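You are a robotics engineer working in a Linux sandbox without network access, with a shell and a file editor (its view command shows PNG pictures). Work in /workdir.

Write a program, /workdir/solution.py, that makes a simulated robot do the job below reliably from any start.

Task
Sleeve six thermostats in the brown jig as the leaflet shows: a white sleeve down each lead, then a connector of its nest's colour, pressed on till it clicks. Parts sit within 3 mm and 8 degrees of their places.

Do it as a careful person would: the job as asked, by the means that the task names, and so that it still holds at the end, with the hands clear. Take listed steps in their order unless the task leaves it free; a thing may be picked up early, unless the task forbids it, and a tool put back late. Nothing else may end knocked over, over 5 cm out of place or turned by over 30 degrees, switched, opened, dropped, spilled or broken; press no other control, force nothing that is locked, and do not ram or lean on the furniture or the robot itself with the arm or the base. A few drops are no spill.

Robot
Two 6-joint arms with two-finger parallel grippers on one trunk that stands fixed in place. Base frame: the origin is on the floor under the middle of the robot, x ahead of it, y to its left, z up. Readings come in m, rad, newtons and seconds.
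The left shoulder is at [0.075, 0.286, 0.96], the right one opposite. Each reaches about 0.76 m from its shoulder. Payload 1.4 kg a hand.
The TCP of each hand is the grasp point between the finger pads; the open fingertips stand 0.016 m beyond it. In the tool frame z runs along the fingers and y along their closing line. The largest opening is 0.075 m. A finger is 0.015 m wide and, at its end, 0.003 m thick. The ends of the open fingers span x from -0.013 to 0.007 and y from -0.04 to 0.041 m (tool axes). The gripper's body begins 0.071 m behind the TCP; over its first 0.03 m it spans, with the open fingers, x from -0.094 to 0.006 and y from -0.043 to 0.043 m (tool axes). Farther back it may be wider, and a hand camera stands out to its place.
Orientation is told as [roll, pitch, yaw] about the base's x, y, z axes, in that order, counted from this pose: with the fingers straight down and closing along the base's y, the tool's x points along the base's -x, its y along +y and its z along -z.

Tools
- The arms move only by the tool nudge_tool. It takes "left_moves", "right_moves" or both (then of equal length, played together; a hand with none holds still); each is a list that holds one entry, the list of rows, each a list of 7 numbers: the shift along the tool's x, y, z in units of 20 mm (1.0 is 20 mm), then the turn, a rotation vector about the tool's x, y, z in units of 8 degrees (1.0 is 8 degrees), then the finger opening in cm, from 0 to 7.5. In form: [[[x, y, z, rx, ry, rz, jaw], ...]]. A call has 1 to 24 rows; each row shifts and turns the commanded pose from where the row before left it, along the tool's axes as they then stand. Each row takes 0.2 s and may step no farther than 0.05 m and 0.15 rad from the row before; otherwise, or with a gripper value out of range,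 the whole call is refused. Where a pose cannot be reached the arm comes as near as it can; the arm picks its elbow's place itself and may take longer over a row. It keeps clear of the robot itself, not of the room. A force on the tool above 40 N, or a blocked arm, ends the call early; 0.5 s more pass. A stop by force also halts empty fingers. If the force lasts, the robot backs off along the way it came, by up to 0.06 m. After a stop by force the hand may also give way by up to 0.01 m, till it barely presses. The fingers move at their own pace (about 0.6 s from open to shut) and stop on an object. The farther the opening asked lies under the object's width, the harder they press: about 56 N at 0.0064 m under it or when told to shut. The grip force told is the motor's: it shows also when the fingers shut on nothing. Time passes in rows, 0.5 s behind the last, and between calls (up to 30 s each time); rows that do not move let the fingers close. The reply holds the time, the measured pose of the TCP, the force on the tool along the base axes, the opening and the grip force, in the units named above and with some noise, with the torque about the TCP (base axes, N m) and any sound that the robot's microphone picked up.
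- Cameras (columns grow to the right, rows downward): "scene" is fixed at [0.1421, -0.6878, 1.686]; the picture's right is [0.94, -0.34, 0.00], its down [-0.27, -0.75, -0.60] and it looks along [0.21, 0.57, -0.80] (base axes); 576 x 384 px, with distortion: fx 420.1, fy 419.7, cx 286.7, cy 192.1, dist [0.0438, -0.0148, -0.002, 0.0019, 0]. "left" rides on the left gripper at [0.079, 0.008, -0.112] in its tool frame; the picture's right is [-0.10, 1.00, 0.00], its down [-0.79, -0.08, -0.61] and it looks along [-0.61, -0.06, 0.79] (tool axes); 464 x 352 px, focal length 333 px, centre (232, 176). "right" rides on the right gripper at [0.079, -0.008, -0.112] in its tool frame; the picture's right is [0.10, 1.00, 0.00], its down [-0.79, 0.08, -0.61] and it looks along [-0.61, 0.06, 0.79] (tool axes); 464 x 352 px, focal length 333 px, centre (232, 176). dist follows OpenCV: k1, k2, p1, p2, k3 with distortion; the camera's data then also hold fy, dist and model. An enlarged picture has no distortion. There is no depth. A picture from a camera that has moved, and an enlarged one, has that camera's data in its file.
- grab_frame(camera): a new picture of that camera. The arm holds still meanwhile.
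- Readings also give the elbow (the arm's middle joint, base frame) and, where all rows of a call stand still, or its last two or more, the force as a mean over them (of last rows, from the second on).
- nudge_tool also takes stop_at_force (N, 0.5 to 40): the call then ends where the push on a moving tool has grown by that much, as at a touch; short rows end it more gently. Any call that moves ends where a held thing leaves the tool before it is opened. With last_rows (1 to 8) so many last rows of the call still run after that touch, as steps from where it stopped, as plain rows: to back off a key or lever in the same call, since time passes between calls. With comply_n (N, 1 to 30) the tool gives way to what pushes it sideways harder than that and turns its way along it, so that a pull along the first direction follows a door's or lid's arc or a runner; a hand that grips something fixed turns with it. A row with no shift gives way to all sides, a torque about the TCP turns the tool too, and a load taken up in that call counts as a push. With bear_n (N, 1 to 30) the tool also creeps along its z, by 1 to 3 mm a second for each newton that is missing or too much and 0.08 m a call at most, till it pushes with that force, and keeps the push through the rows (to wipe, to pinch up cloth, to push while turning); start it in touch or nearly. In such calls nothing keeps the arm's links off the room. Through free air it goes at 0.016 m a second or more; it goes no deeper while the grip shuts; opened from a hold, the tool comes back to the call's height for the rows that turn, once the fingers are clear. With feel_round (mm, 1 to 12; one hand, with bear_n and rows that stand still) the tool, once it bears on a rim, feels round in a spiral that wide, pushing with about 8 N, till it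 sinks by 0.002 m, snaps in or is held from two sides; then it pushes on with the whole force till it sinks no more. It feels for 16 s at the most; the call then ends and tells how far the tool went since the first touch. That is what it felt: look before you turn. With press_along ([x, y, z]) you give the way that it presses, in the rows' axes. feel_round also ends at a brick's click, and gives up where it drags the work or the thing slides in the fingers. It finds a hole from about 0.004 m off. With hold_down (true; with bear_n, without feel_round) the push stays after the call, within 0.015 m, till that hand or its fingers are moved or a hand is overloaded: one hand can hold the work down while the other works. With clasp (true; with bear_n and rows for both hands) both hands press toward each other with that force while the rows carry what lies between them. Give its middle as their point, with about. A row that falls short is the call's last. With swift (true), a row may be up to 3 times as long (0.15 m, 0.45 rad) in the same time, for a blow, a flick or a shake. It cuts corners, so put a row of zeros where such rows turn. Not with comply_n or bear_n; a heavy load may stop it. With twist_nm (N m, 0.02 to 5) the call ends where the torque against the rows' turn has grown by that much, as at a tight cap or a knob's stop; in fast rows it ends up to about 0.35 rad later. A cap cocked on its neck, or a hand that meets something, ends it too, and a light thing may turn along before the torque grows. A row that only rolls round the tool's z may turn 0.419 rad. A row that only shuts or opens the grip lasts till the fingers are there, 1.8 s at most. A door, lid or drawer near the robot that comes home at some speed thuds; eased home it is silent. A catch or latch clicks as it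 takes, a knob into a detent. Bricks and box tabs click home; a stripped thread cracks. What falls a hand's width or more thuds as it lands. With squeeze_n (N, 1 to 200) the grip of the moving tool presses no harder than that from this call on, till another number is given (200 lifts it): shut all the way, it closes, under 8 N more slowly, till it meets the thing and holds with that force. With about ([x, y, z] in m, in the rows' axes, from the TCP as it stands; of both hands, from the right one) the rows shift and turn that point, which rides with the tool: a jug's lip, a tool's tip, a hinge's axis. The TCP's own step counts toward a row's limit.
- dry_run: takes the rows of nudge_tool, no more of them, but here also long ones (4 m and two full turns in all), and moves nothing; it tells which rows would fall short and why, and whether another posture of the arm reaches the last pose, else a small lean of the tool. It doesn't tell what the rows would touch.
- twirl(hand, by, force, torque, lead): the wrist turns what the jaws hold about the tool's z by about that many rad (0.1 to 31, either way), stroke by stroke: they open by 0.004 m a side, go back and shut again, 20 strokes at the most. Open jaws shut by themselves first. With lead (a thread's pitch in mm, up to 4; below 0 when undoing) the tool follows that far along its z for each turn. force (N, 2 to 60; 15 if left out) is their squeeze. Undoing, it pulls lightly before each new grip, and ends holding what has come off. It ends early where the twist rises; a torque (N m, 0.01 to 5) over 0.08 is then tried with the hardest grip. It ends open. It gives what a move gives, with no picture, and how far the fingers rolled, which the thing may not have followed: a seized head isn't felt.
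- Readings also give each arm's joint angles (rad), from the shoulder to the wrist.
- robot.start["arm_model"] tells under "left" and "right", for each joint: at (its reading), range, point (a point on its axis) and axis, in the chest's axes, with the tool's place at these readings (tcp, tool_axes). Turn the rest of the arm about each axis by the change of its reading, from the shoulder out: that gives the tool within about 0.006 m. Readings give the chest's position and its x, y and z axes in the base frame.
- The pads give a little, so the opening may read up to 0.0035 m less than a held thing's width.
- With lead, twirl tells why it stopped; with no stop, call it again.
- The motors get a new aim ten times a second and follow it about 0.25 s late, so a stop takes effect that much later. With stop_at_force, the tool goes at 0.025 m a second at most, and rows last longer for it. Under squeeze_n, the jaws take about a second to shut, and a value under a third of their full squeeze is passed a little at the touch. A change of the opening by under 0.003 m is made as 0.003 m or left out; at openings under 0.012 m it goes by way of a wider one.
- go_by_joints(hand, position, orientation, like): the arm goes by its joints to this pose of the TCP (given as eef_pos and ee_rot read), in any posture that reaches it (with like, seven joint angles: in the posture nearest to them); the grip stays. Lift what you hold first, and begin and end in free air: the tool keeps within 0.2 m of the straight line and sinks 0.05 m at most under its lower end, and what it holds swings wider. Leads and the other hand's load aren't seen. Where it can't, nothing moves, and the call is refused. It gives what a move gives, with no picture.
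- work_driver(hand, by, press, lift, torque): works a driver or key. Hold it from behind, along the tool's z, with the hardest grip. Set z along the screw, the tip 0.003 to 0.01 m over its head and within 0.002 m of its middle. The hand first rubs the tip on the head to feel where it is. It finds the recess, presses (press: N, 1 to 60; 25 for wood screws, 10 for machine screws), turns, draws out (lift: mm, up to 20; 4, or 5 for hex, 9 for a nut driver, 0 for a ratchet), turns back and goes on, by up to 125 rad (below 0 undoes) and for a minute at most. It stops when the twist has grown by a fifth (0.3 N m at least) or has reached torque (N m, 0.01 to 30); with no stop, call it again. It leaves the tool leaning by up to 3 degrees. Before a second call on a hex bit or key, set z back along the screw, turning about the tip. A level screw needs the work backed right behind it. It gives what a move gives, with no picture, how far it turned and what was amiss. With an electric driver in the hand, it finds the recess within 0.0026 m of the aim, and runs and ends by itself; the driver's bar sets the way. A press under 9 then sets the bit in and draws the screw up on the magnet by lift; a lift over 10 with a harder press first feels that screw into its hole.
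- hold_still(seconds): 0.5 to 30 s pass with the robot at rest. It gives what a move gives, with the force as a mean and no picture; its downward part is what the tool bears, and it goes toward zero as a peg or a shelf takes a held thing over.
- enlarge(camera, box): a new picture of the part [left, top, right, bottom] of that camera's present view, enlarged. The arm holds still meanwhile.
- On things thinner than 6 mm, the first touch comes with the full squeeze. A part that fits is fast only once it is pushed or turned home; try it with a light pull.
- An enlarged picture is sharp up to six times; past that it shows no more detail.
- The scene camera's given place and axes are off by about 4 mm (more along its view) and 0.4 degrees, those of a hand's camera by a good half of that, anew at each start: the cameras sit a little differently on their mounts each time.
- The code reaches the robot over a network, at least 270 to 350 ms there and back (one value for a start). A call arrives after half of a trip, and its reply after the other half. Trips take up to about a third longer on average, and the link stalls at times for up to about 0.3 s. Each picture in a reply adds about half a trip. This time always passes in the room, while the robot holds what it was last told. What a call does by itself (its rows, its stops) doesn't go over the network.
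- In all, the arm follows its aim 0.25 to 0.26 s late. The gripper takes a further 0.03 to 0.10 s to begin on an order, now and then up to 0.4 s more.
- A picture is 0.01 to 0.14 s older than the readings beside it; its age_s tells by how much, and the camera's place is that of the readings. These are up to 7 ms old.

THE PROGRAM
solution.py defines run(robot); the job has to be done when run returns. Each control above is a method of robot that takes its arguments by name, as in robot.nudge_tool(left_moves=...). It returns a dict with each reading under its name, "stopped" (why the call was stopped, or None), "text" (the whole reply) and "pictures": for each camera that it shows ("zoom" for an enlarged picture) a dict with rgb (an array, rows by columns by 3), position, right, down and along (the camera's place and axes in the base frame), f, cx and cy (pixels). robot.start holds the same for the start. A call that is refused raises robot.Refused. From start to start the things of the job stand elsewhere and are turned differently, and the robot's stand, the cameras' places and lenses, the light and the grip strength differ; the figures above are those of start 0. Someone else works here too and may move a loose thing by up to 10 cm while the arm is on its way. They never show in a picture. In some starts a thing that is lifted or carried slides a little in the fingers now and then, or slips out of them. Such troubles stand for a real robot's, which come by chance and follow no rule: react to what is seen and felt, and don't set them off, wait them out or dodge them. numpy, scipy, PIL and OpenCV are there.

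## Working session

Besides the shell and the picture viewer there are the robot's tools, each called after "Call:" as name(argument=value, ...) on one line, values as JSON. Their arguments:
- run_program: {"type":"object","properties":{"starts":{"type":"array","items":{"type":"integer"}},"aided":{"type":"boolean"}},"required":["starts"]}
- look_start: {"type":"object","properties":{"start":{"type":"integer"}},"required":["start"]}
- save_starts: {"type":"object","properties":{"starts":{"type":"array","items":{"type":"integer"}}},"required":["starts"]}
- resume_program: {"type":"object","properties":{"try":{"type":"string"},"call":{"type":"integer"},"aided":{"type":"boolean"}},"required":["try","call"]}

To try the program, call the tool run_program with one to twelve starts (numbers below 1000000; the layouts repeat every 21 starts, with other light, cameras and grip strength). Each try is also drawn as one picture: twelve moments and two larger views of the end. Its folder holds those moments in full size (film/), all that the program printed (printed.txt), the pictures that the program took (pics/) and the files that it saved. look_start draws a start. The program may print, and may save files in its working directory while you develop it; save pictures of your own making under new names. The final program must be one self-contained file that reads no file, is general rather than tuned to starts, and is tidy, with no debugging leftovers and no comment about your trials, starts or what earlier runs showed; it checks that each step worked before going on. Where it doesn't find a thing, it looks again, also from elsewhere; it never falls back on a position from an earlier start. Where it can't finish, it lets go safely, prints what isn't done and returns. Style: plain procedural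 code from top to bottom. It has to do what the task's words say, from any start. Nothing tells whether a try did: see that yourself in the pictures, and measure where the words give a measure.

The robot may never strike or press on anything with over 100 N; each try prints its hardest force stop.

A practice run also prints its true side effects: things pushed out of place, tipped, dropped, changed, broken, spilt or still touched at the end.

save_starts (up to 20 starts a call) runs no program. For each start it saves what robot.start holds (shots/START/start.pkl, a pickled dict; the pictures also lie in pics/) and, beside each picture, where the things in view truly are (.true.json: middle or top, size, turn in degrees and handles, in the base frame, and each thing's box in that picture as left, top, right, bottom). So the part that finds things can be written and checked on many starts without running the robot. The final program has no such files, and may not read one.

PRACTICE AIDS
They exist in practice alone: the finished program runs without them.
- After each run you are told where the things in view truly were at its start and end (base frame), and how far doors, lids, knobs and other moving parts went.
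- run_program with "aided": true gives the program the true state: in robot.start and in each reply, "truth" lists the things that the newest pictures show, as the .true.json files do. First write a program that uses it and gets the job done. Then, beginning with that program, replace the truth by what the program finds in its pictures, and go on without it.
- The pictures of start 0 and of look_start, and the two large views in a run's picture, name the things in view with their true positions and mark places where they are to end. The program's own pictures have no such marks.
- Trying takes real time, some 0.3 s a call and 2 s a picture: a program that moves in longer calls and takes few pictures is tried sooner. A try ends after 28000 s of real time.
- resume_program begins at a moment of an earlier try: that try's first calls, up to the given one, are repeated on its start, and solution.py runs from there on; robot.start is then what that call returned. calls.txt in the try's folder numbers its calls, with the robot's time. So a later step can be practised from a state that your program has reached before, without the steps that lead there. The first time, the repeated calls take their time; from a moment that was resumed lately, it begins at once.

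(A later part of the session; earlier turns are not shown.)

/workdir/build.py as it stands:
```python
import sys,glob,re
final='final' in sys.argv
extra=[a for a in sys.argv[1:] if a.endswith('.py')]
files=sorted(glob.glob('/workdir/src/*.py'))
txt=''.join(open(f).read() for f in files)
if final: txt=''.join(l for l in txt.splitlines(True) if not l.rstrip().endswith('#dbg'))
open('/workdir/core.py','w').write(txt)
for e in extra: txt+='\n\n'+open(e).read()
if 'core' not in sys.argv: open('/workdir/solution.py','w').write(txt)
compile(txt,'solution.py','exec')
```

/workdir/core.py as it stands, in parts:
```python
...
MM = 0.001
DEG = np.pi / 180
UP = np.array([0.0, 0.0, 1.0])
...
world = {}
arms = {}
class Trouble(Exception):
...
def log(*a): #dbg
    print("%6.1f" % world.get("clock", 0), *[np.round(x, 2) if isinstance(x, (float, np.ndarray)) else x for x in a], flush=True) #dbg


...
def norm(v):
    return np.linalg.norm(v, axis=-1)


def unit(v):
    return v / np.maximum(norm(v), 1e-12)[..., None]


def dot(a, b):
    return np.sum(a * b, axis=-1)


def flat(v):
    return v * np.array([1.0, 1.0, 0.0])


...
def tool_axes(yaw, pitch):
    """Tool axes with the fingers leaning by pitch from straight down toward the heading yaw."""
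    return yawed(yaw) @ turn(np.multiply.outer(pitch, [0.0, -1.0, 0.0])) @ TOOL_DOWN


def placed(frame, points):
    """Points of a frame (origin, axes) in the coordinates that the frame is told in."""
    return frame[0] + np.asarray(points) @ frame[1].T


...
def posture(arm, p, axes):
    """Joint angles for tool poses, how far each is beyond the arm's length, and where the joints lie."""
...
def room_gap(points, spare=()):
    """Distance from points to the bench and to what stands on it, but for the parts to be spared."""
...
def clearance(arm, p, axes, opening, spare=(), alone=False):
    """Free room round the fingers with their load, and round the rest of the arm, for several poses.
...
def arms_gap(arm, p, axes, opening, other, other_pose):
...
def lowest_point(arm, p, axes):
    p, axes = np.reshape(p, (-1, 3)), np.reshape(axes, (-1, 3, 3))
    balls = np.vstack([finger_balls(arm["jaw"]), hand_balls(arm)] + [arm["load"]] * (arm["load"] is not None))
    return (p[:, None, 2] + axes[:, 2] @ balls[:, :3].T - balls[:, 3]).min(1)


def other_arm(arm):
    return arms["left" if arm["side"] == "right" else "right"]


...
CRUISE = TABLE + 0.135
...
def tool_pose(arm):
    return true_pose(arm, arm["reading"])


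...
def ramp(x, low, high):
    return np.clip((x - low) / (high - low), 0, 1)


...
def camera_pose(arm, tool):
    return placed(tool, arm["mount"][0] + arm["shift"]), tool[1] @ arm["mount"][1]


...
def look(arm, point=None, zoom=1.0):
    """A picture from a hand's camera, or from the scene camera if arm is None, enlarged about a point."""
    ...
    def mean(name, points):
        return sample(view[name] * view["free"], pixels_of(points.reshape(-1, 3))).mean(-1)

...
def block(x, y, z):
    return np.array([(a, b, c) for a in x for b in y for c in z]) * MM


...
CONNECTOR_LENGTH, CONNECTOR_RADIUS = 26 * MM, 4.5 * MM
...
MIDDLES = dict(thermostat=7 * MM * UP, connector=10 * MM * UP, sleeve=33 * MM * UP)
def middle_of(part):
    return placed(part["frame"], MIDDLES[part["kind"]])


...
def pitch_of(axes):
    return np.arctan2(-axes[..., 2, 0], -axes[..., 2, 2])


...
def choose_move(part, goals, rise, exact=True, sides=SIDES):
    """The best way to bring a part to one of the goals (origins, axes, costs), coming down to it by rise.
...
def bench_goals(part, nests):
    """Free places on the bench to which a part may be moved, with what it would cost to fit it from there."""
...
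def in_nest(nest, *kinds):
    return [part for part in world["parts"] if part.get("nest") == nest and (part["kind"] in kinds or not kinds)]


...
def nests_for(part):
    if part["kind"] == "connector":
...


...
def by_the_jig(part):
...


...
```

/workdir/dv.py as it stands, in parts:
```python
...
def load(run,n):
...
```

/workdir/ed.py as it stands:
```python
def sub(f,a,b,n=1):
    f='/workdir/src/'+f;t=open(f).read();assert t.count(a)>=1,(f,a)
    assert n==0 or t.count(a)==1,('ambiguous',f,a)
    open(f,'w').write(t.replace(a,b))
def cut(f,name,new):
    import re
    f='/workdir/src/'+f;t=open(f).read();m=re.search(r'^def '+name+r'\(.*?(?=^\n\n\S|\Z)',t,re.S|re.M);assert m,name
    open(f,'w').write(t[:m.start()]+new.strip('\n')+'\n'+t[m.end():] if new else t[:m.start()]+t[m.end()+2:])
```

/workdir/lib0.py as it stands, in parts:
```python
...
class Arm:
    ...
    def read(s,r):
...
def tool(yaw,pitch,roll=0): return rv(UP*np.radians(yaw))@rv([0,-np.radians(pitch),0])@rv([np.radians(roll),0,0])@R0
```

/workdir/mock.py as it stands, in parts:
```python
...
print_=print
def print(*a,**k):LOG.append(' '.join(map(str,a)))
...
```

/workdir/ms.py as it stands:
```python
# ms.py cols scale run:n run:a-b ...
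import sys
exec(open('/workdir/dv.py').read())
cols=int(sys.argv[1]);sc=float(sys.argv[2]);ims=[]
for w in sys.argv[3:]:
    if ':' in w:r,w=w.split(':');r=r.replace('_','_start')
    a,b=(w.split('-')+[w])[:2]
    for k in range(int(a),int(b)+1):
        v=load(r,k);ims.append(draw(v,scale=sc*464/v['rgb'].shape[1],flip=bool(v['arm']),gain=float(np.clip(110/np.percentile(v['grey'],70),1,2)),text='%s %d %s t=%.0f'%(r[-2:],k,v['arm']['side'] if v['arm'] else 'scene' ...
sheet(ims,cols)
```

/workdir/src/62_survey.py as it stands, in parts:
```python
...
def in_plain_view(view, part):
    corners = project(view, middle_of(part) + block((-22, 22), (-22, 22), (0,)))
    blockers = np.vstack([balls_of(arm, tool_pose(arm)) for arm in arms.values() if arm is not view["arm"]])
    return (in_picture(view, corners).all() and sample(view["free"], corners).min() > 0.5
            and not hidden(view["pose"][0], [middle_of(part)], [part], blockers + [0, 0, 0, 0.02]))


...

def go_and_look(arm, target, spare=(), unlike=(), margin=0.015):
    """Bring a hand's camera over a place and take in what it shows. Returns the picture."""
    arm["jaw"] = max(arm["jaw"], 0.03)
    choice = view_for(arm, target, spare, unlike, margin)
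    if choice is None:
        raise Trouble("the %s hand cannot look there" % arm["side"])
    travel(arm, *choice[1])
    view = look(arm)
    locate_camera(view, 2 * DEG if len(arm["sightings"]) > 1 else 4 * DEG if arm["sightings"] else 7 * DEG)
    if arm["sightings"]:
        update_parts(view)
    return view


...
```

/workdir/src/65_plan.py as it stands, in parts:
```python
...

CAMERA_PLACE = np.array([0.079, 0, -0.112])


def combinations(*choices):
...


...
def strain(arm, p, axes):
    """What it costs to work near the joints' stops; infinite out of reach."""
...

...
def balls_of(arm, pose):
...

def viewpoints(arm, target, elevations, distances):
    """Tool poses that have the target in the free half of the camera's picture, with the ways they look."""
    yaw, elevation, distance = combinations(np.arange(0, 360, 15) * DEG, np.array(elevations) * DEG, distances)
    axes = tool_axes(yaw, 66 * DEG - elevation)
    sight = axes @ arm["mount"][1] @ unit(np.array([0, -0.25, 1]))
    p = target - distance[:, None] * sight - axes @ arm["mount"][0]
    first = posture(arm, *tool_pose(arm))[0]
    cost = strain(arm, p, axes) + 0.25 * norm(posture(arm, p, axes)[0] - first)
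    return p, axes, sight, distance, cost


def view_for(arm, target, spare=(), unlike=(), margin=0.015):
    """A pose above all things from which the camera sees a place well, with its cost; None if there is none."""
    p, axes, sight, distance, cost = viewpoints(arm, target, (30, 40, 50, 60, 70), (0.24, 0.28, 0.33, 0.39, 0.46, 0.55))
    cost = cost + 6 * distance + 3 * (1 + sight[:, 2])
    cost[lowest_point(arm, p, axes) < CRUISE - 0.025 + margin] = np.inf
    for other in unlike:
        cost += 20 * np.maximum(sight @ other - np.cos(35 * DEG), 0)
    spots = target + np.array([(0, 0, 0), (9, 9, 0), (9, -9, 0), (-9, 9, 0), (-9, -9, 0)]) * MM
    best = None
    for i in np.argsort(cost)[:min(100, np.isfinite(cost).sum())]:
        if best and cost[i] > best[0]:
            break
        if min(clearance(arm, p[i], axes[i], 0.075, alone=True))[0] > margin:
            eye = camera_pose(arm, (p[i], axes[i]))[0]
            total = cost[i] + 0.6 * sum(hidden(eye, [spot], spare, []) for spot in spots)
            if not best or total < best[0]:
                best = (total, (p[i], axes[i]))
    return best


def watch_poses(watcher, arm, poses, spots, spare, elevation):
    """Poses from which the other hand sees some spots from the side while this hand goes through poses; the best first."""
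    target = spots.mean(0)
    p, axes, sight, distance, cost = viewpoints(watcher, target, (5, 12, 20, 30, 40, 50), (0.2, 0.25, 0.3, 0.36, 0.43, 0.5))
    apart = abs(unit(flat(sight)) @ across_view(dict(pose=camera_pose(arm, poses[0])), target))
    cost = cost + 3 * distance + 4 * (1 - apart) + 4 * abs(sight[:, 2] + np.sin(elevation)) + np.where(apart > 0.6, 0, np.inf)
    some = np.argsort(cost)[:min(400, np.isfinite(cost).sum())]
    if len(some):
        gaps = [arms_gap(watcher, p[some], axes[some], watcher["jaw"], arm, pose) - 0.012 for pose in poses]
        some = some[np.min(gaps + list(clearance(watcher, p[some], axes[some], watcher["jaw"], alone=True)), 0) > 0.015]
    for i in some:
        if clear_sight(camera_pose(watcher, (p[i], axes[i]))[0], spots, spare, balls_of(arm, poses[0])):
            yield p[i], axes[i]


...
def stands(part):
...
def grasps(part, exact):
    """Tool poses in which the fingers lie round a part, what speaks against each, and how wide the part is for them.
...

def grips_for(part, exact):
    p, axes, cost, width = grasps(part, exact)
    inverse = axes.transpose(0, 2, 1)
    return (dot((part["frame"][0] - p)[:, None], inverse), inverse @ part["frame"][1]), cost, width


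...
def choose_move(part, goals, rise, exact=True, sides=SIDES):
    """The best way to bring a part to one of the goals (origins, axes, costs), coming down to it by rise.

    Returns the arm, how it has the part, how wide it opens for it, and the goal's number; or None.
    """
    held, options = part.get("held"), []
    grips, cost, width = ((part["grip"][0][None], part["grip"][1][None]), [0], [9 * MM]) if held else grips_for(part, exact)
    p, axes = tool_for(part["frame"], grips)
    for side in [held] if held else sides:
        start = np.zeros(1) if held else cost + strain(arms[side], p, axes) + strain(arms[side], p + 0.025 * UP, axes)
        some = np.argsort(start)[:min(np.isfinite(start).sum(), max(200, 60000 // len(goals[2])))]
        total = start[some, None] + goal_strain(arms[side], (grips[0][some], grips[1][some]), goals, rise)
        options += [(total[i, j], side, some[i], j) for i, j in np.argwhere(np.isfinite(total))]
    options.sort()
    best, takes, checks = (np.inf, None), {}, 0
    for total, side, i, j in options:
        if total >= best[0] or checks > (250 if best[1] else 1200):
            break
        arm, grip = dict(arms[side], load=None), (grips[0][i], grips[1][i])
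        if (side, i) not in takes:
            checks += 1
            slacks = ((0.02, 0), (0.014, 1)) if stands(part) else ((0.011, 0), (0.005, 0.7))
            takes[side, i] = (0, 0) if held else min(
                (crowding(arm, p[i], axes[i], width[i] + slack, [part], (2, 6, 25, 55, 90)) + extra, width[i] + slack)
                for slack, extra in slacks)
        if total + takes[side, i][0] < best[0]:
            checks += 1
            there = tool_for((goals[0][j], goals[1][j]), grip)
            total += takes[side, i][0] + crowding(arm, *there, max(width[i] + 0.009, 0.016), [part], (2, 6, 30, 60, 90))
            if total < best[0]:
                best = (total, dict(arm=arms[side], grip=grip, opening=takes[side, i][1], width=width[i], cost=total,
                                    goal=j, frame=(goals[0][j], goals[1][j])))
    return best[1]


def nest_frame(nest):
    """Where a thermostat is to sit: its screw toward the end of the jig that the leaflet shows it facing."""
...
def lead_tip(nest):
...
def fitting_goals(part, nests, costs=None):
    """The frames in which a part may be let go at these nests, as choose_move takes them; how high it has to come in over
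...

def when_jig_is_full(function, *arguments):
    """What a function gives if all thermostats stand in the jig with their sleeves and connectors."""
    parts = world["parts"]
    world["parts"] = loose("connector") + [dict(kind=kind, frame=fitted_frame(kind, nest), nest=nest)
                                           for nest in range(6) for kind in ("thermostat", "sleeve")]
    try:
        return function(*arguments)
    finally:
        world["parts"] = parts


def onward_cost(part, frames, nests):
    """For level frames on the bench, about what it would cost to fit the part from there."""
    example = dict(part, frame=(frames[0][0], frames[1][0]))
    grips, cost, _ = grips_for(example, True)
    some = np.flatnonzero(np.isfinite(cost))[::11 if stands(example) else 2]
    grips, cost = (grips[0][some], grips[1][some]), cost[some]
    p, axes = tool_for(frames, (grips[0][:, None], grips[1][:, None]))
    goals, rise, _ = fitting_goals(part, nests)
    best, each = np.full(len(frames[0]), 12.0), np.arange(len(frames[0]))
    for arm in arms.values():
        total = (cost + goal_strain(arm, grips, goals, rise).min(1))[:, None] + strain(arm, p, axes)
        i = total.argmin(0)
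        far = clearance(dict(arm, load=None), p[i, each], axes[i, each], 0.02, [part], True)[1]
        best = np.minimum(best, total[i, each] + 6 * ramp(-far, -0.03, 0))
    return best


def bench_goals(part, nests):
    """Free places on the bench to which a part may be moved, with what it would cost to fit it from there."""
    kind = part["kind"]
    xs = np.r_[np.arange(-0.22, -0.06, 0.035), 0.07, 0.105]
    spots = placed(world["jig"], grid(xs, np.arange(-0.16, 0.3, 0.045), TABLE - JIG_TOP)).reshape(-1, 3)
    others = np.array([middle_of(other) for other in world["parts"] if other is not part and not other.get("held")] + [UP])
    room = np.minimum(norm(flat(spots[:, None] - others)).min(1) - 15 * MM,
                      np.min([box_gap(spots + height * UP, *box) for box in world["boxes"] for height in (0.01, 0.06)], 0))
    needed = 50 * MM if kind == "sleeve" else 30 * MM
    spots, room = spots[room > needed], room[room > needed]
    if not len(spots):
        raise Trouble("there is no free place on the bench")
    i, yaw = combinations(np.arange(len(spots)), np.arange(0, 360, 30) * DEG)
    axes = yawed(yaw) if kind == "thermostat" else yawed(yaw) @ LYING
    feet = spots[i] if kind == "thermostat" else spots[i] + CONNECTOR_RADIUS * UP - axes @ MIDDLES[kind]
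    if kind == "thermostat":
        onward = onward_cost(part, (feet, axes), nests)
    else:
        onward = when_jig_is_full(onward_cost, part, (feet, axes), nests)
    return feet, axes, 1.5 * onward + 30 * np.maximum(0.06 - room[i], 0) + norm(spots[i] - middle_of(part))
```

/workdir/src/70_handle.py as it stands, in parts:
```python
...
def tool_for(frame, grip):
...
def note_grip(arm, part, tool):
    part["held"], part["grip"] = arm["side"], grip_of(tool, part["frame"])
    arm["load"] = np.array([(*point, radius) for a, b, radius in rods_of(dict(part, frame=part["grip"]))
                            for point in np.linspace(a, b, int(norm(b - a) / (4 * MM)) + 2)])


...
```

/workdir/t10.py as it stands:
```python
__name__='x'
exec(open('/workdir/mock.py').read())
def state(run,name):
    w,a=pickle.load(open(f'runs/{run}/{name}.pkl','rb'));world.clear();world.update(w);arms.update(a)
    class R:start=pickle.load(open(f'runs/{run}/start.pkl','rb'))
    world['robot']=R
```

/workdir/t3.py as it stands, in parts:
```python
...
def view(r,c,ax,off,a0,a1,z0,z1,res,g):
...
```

```bash
cd /workdir && cat > t11.py <<'E'
exec(open('/workdir/t10.py').read())
for run,k in (('028_start0',26),('028_start5',29)):
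    state(run,'ready');world.update(pickle.load(open(f'runs/{run}/v{k:03d}.pkl','rb'))['world'])
    p=[p for p in world['parts'] if p['kind']=='connector' and p.get('examined') and by_the_jig(p)<0.006 and not p.get('held')][0]
    G=bench_goals(p,nests_for(p));print_(len(G[2]),np.sort(G[2])[::40])
    C=[];real=crowding
    def crowding(arm,*a):
        r=real(arm,*a);C.append((a[-1][2],np.isfinite(r)));
        if a[-1][2]==30 and len(C)<8:
            lifts=np.array(a[-1])*MM;print_(pitch_of(a[1])/DEG,a[0]*1000,*[x*1000 for x in clearance(arm,a[0]+lifts[:,None]*UP,np.array([a[1]]*5),a[2],a[3],True)])
        return r
    m=choose_move(p,G,0.02,False);import collections;print_(collections.Counter(C));crowding=real
E
python3 t11.py
```

```text
636 [ 0.28  0.33  0.49  0.54  0.77  1.    1.3   1.81  2.08  2.8   3.76  5.32  7.58  9.68 10.21 12.78]
23.53613588141771 [ 366.89 -143.17  754.5 ] [-0.99  3.01 26.35 37.58 51.75] [ 7.1   7.91 21.17 46.58 74.67]
23.53613588141771 [ 371.02 -162.17  754.5 ] [-0.99  3.01 27.01 51.97 65.72] [ 40.    42.38  59.21  84.22 118.36]
23.53613588141771 [ 331.89 -143.22  754.5 ] [-0.99  3.01 27.01 55.42 67.17] [27.07 27.56 36.48 57.09 82.38]
23.53613588141771 [295.95 -70.67 754.5 ] [-0.99  3.01 27.01 57.01 71.39] [44.69 46.74 49.71 49.71 54.6 ]
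23.53613588141771 [306.   -71.15 754.5 ] [-0.99  3.01 27.01 51.42 62.7 ] [24.74 25.51 36.06 57.95 83.91]
Counter({(30, np.False_): 1152, (25, np.True_): 70, (25, np.False_): 28})
780 [ 0.26  0.32  0.34  0.37  0.39  0.43  0.52  0.95  1.4   1.98  2.36  3.27  4.37  5.4   6.91  8.54  9.59 10.36 11.74 18.19]
Counter()
```

```bash
cd /workdir && cp -r src src_bak1 && cat > p1.py <<'E'
exec(open('ed.py').read())
F='65_plan.py'
cut(F,'hidden','''
def hidden(eyes, spots, spare, blockers=np.zeros((0, 4))):
    """For each camera place (rows) and spot (columns), whether parts, boxes or the balls of an arm come between them."""
    spots = np.reshape(spots, (-1, 1, 3))
    ways = np.reshape(eyes, (-1, 1, 1, 3)) - spots
    offsets = blockers[:, :3] - spots
    nearest = np.clip(dot(offsets, ways) / dot(ways, ways), 0, 1)[..., None] * ways
    return ((room_gap(spots + np.linspace(0, 1, 50)[4:, None] ** 2 * ways, spare).min(-1) < 1.5 * MM)
            | ((norm(offsets - nearest) - blockers[:, 3]).min(-1, initial=1) < 0.5 * MM))
''')
cut(F,'viewpoints','''
def viewpoints(arm, target, elevations, distances, sideways=(0,)):
    """Tool poses that have the target in the free half of the camera's picture, with the ways they look."""
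    yaw, elevation, distance, aside = combinations(np.arange(0, 360, 15) * DEG, np.array(elevations) * DEG, distances, sideways)
    axes = tool_axes(yaw, 66 * DEG - elevation)
    sight = dot(axes @ arm["mount"][1], unit(np.array([0, -0.25, 1]) + np.outer(aside, (1, 0, 0)))[:, None])
    p = target - distance[:, None] * sight - axes @ arm["mount"][0]
    first = posture(arm, *tool_pose(arm))[0]
    cost = strain(arm, p, axes) + 0.25 * norm(posture(arm, p, axes)[0] - first) + abs(aside)
    return p, axes, sight, distance, cost


def likeness(sights, others):
    """How nearly each line of sight repeats one of some others: 0 from 35 degrees apart on, 1 if it is the same."""
    return sum(ramp(sights @ other, np.cos(35 * DEG), 1) for other in others)
''')
cut(F,'view_for','''
def view_for(arm, target, spare=(), unlike=(), margin=0.015, elevation=70 * DEG):
    """A pose above all things from which the camera sees a place well, with its cost; None if there is none."""
    p, axes, sight, distance, cost = viewpoints(arm, target, (30, 40, 50, 60, 70), (0.24, 0.28, 0.33, 0.39, 0.46, 0.55), (0, 0.3, -0.3))
    cost = cost + 6 * distance + 4 * abs(np.sin(elevation) + sight[:, 2]) + 3.6 * likeness(sight, unlike)
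    cost[lowest_point(arm, p, axes) < CRUISE - 0.025 + margin] = np.inf
    some = np.argsort(cost)[:min(200, np.isfinite(cost).sum())]
    if len(some):
        some = some[np.minimum(*clearance(arm, p[some], axes[some], 0.075, alone=True)) > margin]
    if not len(some):
        return None
    spots = target + np.array([(0, 0, 0), (9, 9, 0), (9, -9, 0), (-9, 9, 0), (-9, -9, 0)]) * MM
    total = cost[some] + 0.6 * hidden(target - distance[some, None] * sight[some], spots, spare).sum(1)
    best = some[total.argmin()]
    return total.min(), (p[best], axes[best])
''')
cut(F,'clear_sight','')
cut(F,'in_line','''
def in_line(eyes, tip, spare):
    """For each camera place, whether another upright part stands so nearly in line with a lead that it could be taken for it."""
    offsets = np.array([flat(part["frame"][0] - tip) for part in world["parts"]
                        if stands(part) and not part.get("held") and not any(part is other for other in spare)]).reshape(-1, 3)
    return (abs(unit(np.cross(UP, tip - np.reshape(eyes, (-1, 3)))) @ offsets[norm(offsets) < 0.12].T) < 10 * MM).any(1)


def work_spots(kind, nest):
    """What a camera has to see while a part is fitted."""
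    if kind == "thermostat":
        return placed(nest_frame(nest), block((-10, 10), (-5, 5), (20,)))
    return lead_tip(nest) + np.outer((10, -5, -25), MM * UP)


def watching_cost(eyes, part, nest, pose, blockers):
    """How ill cameras at these places tell what the holding hand's own camera cannot; infinite if they do not see the work."""
    spots, spare = work_spots(part["kind"], nest), [part] + in_nest(nest)
    eyes = np.reshape(eyes, (-1, 3))
    own = camera_pose(arms[part["held"]], pose)[0]
    apart = abs(np.cross(unit(flat(spots[0] - eyes)), unit(flat(spots[0] - own)))[:, 2])
    blind = hidden(eyes, spots, spare, blockers).any(1) | (apart < 0.45)
    if part["kind"] != "thermostat":
        blind |= in_line(eyes, spots[0], spare)
    return np.where(blind, np.inf, 5 * (1 - apart))
''')
cut(F,'watch_poses','''
def watch_poses(part, nest, pose, unlike=()):
    """Poses, each with its cost, from which the free hand sees a part being fitted from this pose on; the best first."""
    arm, kind = arms[part["held"]], part["kind"]
    watcher, target = other_arm(arm), work_spots(kind, nest).mean(0)
    drop, elevation, elevations = dict(thermostat=(0.015, 42, (30, 40, 50, 60)), sleeve=(0.09, 28, (5, 12, 20, 30, 40, 50)),
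                                       connector=(0.05, 14, (5, 12, 20, 30, 40)))[kind]
    p, axes, sight, distance, cost = viewpoints(watcher, target, elevations, (0.2, 0.25, 0.3, 0.36, 0.43, 0.51, 0.6), (0, 0.35, -0.35))
    cost = cost + 3 * distance + 4 * abs(sight[:, 2] + np.sin(elevation * DEG)) + 3 * likeness(sight, unlike)
    some = np.flatnonzero(np.isfinite(cost))
    cost[some] += watching_cost(target - distance[some, None] * sight[some], part, nest, pose, balls_of(arm, pose))
    order = np.argsort(cost)[:np.isfinite(cost).sum()]
    for first in range(0, len(order), 100):
        some = order[first:first + 100]
        gaps = [arms_gap(watcher, p[some], axes[some], WATCHING_JAW, arm, (pose[0] + rise * UP, pose[1])) - 0.012
                for rise in (-drop, 0, 0.06)]
        gaps += clearance(watcher, p[some], axes[some], WATCHING_JAW, alone=True)
        for i in some[np.min(gaps, 0) > 0.015]:
            yield cost[i], (p[i], axes[i])
''')
sub(F,'CAMERA_PLACE = np.array([0.079, 0, -0.112])\n','CAMERA_PLACE = np.array([0.079, 0, -0.112])\nWATCHING_JAW = 0.05\n')
cut(F,'grips_for','')
sub(F,'''    grips, cost, width = ((part["grip"][0][None], part["grip"][1][None]), [0], [9 * MM]) if held else grips_for(part, exact)
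    p, axes = tool_for(part["frame"], grips)
''','''    if held:
        grips, width = (part["grip"][0][None], part["grip"][1][None]), [arms[held]["width"]]
    else:
        p, axes, cost, width = grasps(part, exact)
        grips = grip_of((p, axes), part)
''')
sub(F,'''    best, takes, checks = (np.inf, None), {}, 0
    for total, side, i, j in options:
        if total >= best[0] or checks > (250 if best[1] else 1200):
            break
''','''    best, takes, refusals, checks = (np.inf, None), {}, {}, 0
    for total, side, i, j in options:
        if total >= best[0] or checks > (250 if best[1] else 1500):
            break
        if refusals.get((side, i), 0) > (400 if held else 15):
            continue
''')
sub(F,'''            if total < best[0]:
                best = (total, dict(arm=arms[side], grip=grip, opening=takes[side, i][1], width=width[i], cost=total,
                                    goal=j, frame=(goals[0][j], goals[1][j])))
''','''            refusals[side, i] = refusals.get((side, i), 0) + np.isinf(total)
            if total < best[0]:
                best = (total, dict(arm=arms[side], grip=grip, opening=takes[side, i][1], width=width[i], cost=total, goal=j,
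                                    frame=(goals[0][j], goals[1][j]), pose=None if held else (p[i], axes[i])))
''')
sub(F,'''    Returns the arm, how it has the part, how wide it opens for it, and the goal's number; or None.''','''    Returns the arm, the pose and the opening with which it takes the part, how it then has it, and the goal; or None.''')
sub(F,'''    grips, cost, _ = grips_for(example, True)
    some = np.flatnonzero(np.isfinite(cost))[::11 if stands(example) else 2]
    grips, cost = (grips[0][some], grips[1][some]), cost[some]
    p, axes = tool_for(frames, (grips[0][:, None], grips[1][:, None]))
''','''    p, axes, cost, _ = grasps(example, True)
    some = np.flatnonzero(cost < (np.inf if stands(example) else 1.2))[::11 if stands(example) else 1]
    grips, cost = grip_of((p[some], axes[some]), example), cost[some]
    p, axes = tool_for(frames, (grips[0][:, None], grips[1][:, None]))
''')
sub(F,'''spots[i] + CONNECTOR_RADIUS * UP - axes @ MIDDLES[kind]''','''spots[i] + (CONNECTOR_RADIUS + 3 * MM) * UP - axes @ MIDDLES[kind]''')
sub(F,'''def when_jig_is_full(''','''def plan_fitting(part, nests, costs, failures):
    """Where to hold a part over one of these nests, so that it can be fitted and watched; None if there is no way.

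    failures holds the moves that did not work before.
    """
    goals, rise, nest_of = fitting_goals(part, nests, costs)

    def like(move, angle):
        return (nest_of == move["nest"]) & (goals[1][:, :, 0] @ move["frame"][1][:, 0] > np.cos(angle))

    for move in failures:
        goals[2][:] += like(move, 25 * DEG) + (nest_of == move["nest"])
    best = None
    for _ in range(10):
        move = choose_move(part, goals, rise)
        if move is None or best and move["cost"] + 2.5 > best["cost"]:
            break
        move["nest"] = nest_of[move["goal"]]
        move["pose"] = tool_for((move["frame"][0] + (rise - 2 * MM) * UP, move["frame"][1]), part["grip"])
        move["cost"] += next(watch_poses(part, move["nest"], move["pose"]), [9])[0]
        best = move if best is None or move["cost"] < best["cost"] else best
        goals[2][like(move, 20 * DEG)] = np.inf
    return best


def when_jig_is_full(''')
F='70_handle.py'
cut(F,'grip_of','''
def grip_of(tool, part):
    """A part's frame as the tool has it. A round part is taken to have its x on the side to which the fingers point."""
    inverse = np.swapaxes(tool[1], -1, -2)
    axes = inverse @ part["frame"][1]
    if part["kind"] != "thermostat":
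        y = unit(np.cross(axes[..., 2], (1e-3, 0, 1)))
        axes = np.stack([np.cross(y, axes[..., 2]), y, axes[..., 2]], -1)
    return dot((part["frame"][0] - tool[0])[..., None, :], inverse), axes
''')
sub(F,'grip_of(tool, part["frame"])','grip_of(tool, part)')
sub('62_survey.py','and not hidden(view["pose"][0], [middle_of(part)], [part], blockers + [0, 0, 0, 0.02]))','and not hidden(view["pose"][0], middle_of(part), [part], blockers + [0, 0, 0, 0.02]).any())')
sub('62_survey.py','''def go_and_look(arm, target, spare=(), unlike=(), margin=0.015):''','''def go_and_look(arm, target, spare=(), unlike=(), margin=0.015, elevation=70 * DEG):''')
sub('62_survey.py','view_for(arm, target, spare, unlike, margin)','view_for(arm, target, spare, unlike, margin, elevation)')
E
python3 p1.py && python3 build.py core && cat > t12.py <<'E'
exec(open('/workdir/dv.py').read())
import re
for s in (1,5):
    ts=[float(l.split()[0]) for l in open(f'runs/028_start{s}/log.txt') if 'TROUBLE: a thermostat does not show' in l]
    out=[]
    import glob
    for f in sorted(glob.glob(f'runs/028_start{s}/v*.pkl')):
        d=pickle.load(open(f,'rb'))
        if any(abs(d['clock']-t)<0.05 for t in ts) and d['picture']['f']>400:out.append(int(f[-7:-4]))
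    print(s,out)
E
python3 t12.py
```

```text
1 [121, 123]
5 [116, 118, 120, 122, 142, 144, 146, 238, 240, 242]
```

```bash
cd /workdir && python3 ms.py 4 0.75 028_1:120 121 122 123 028_5:115 116 142 238
```

```text
(no output)
```

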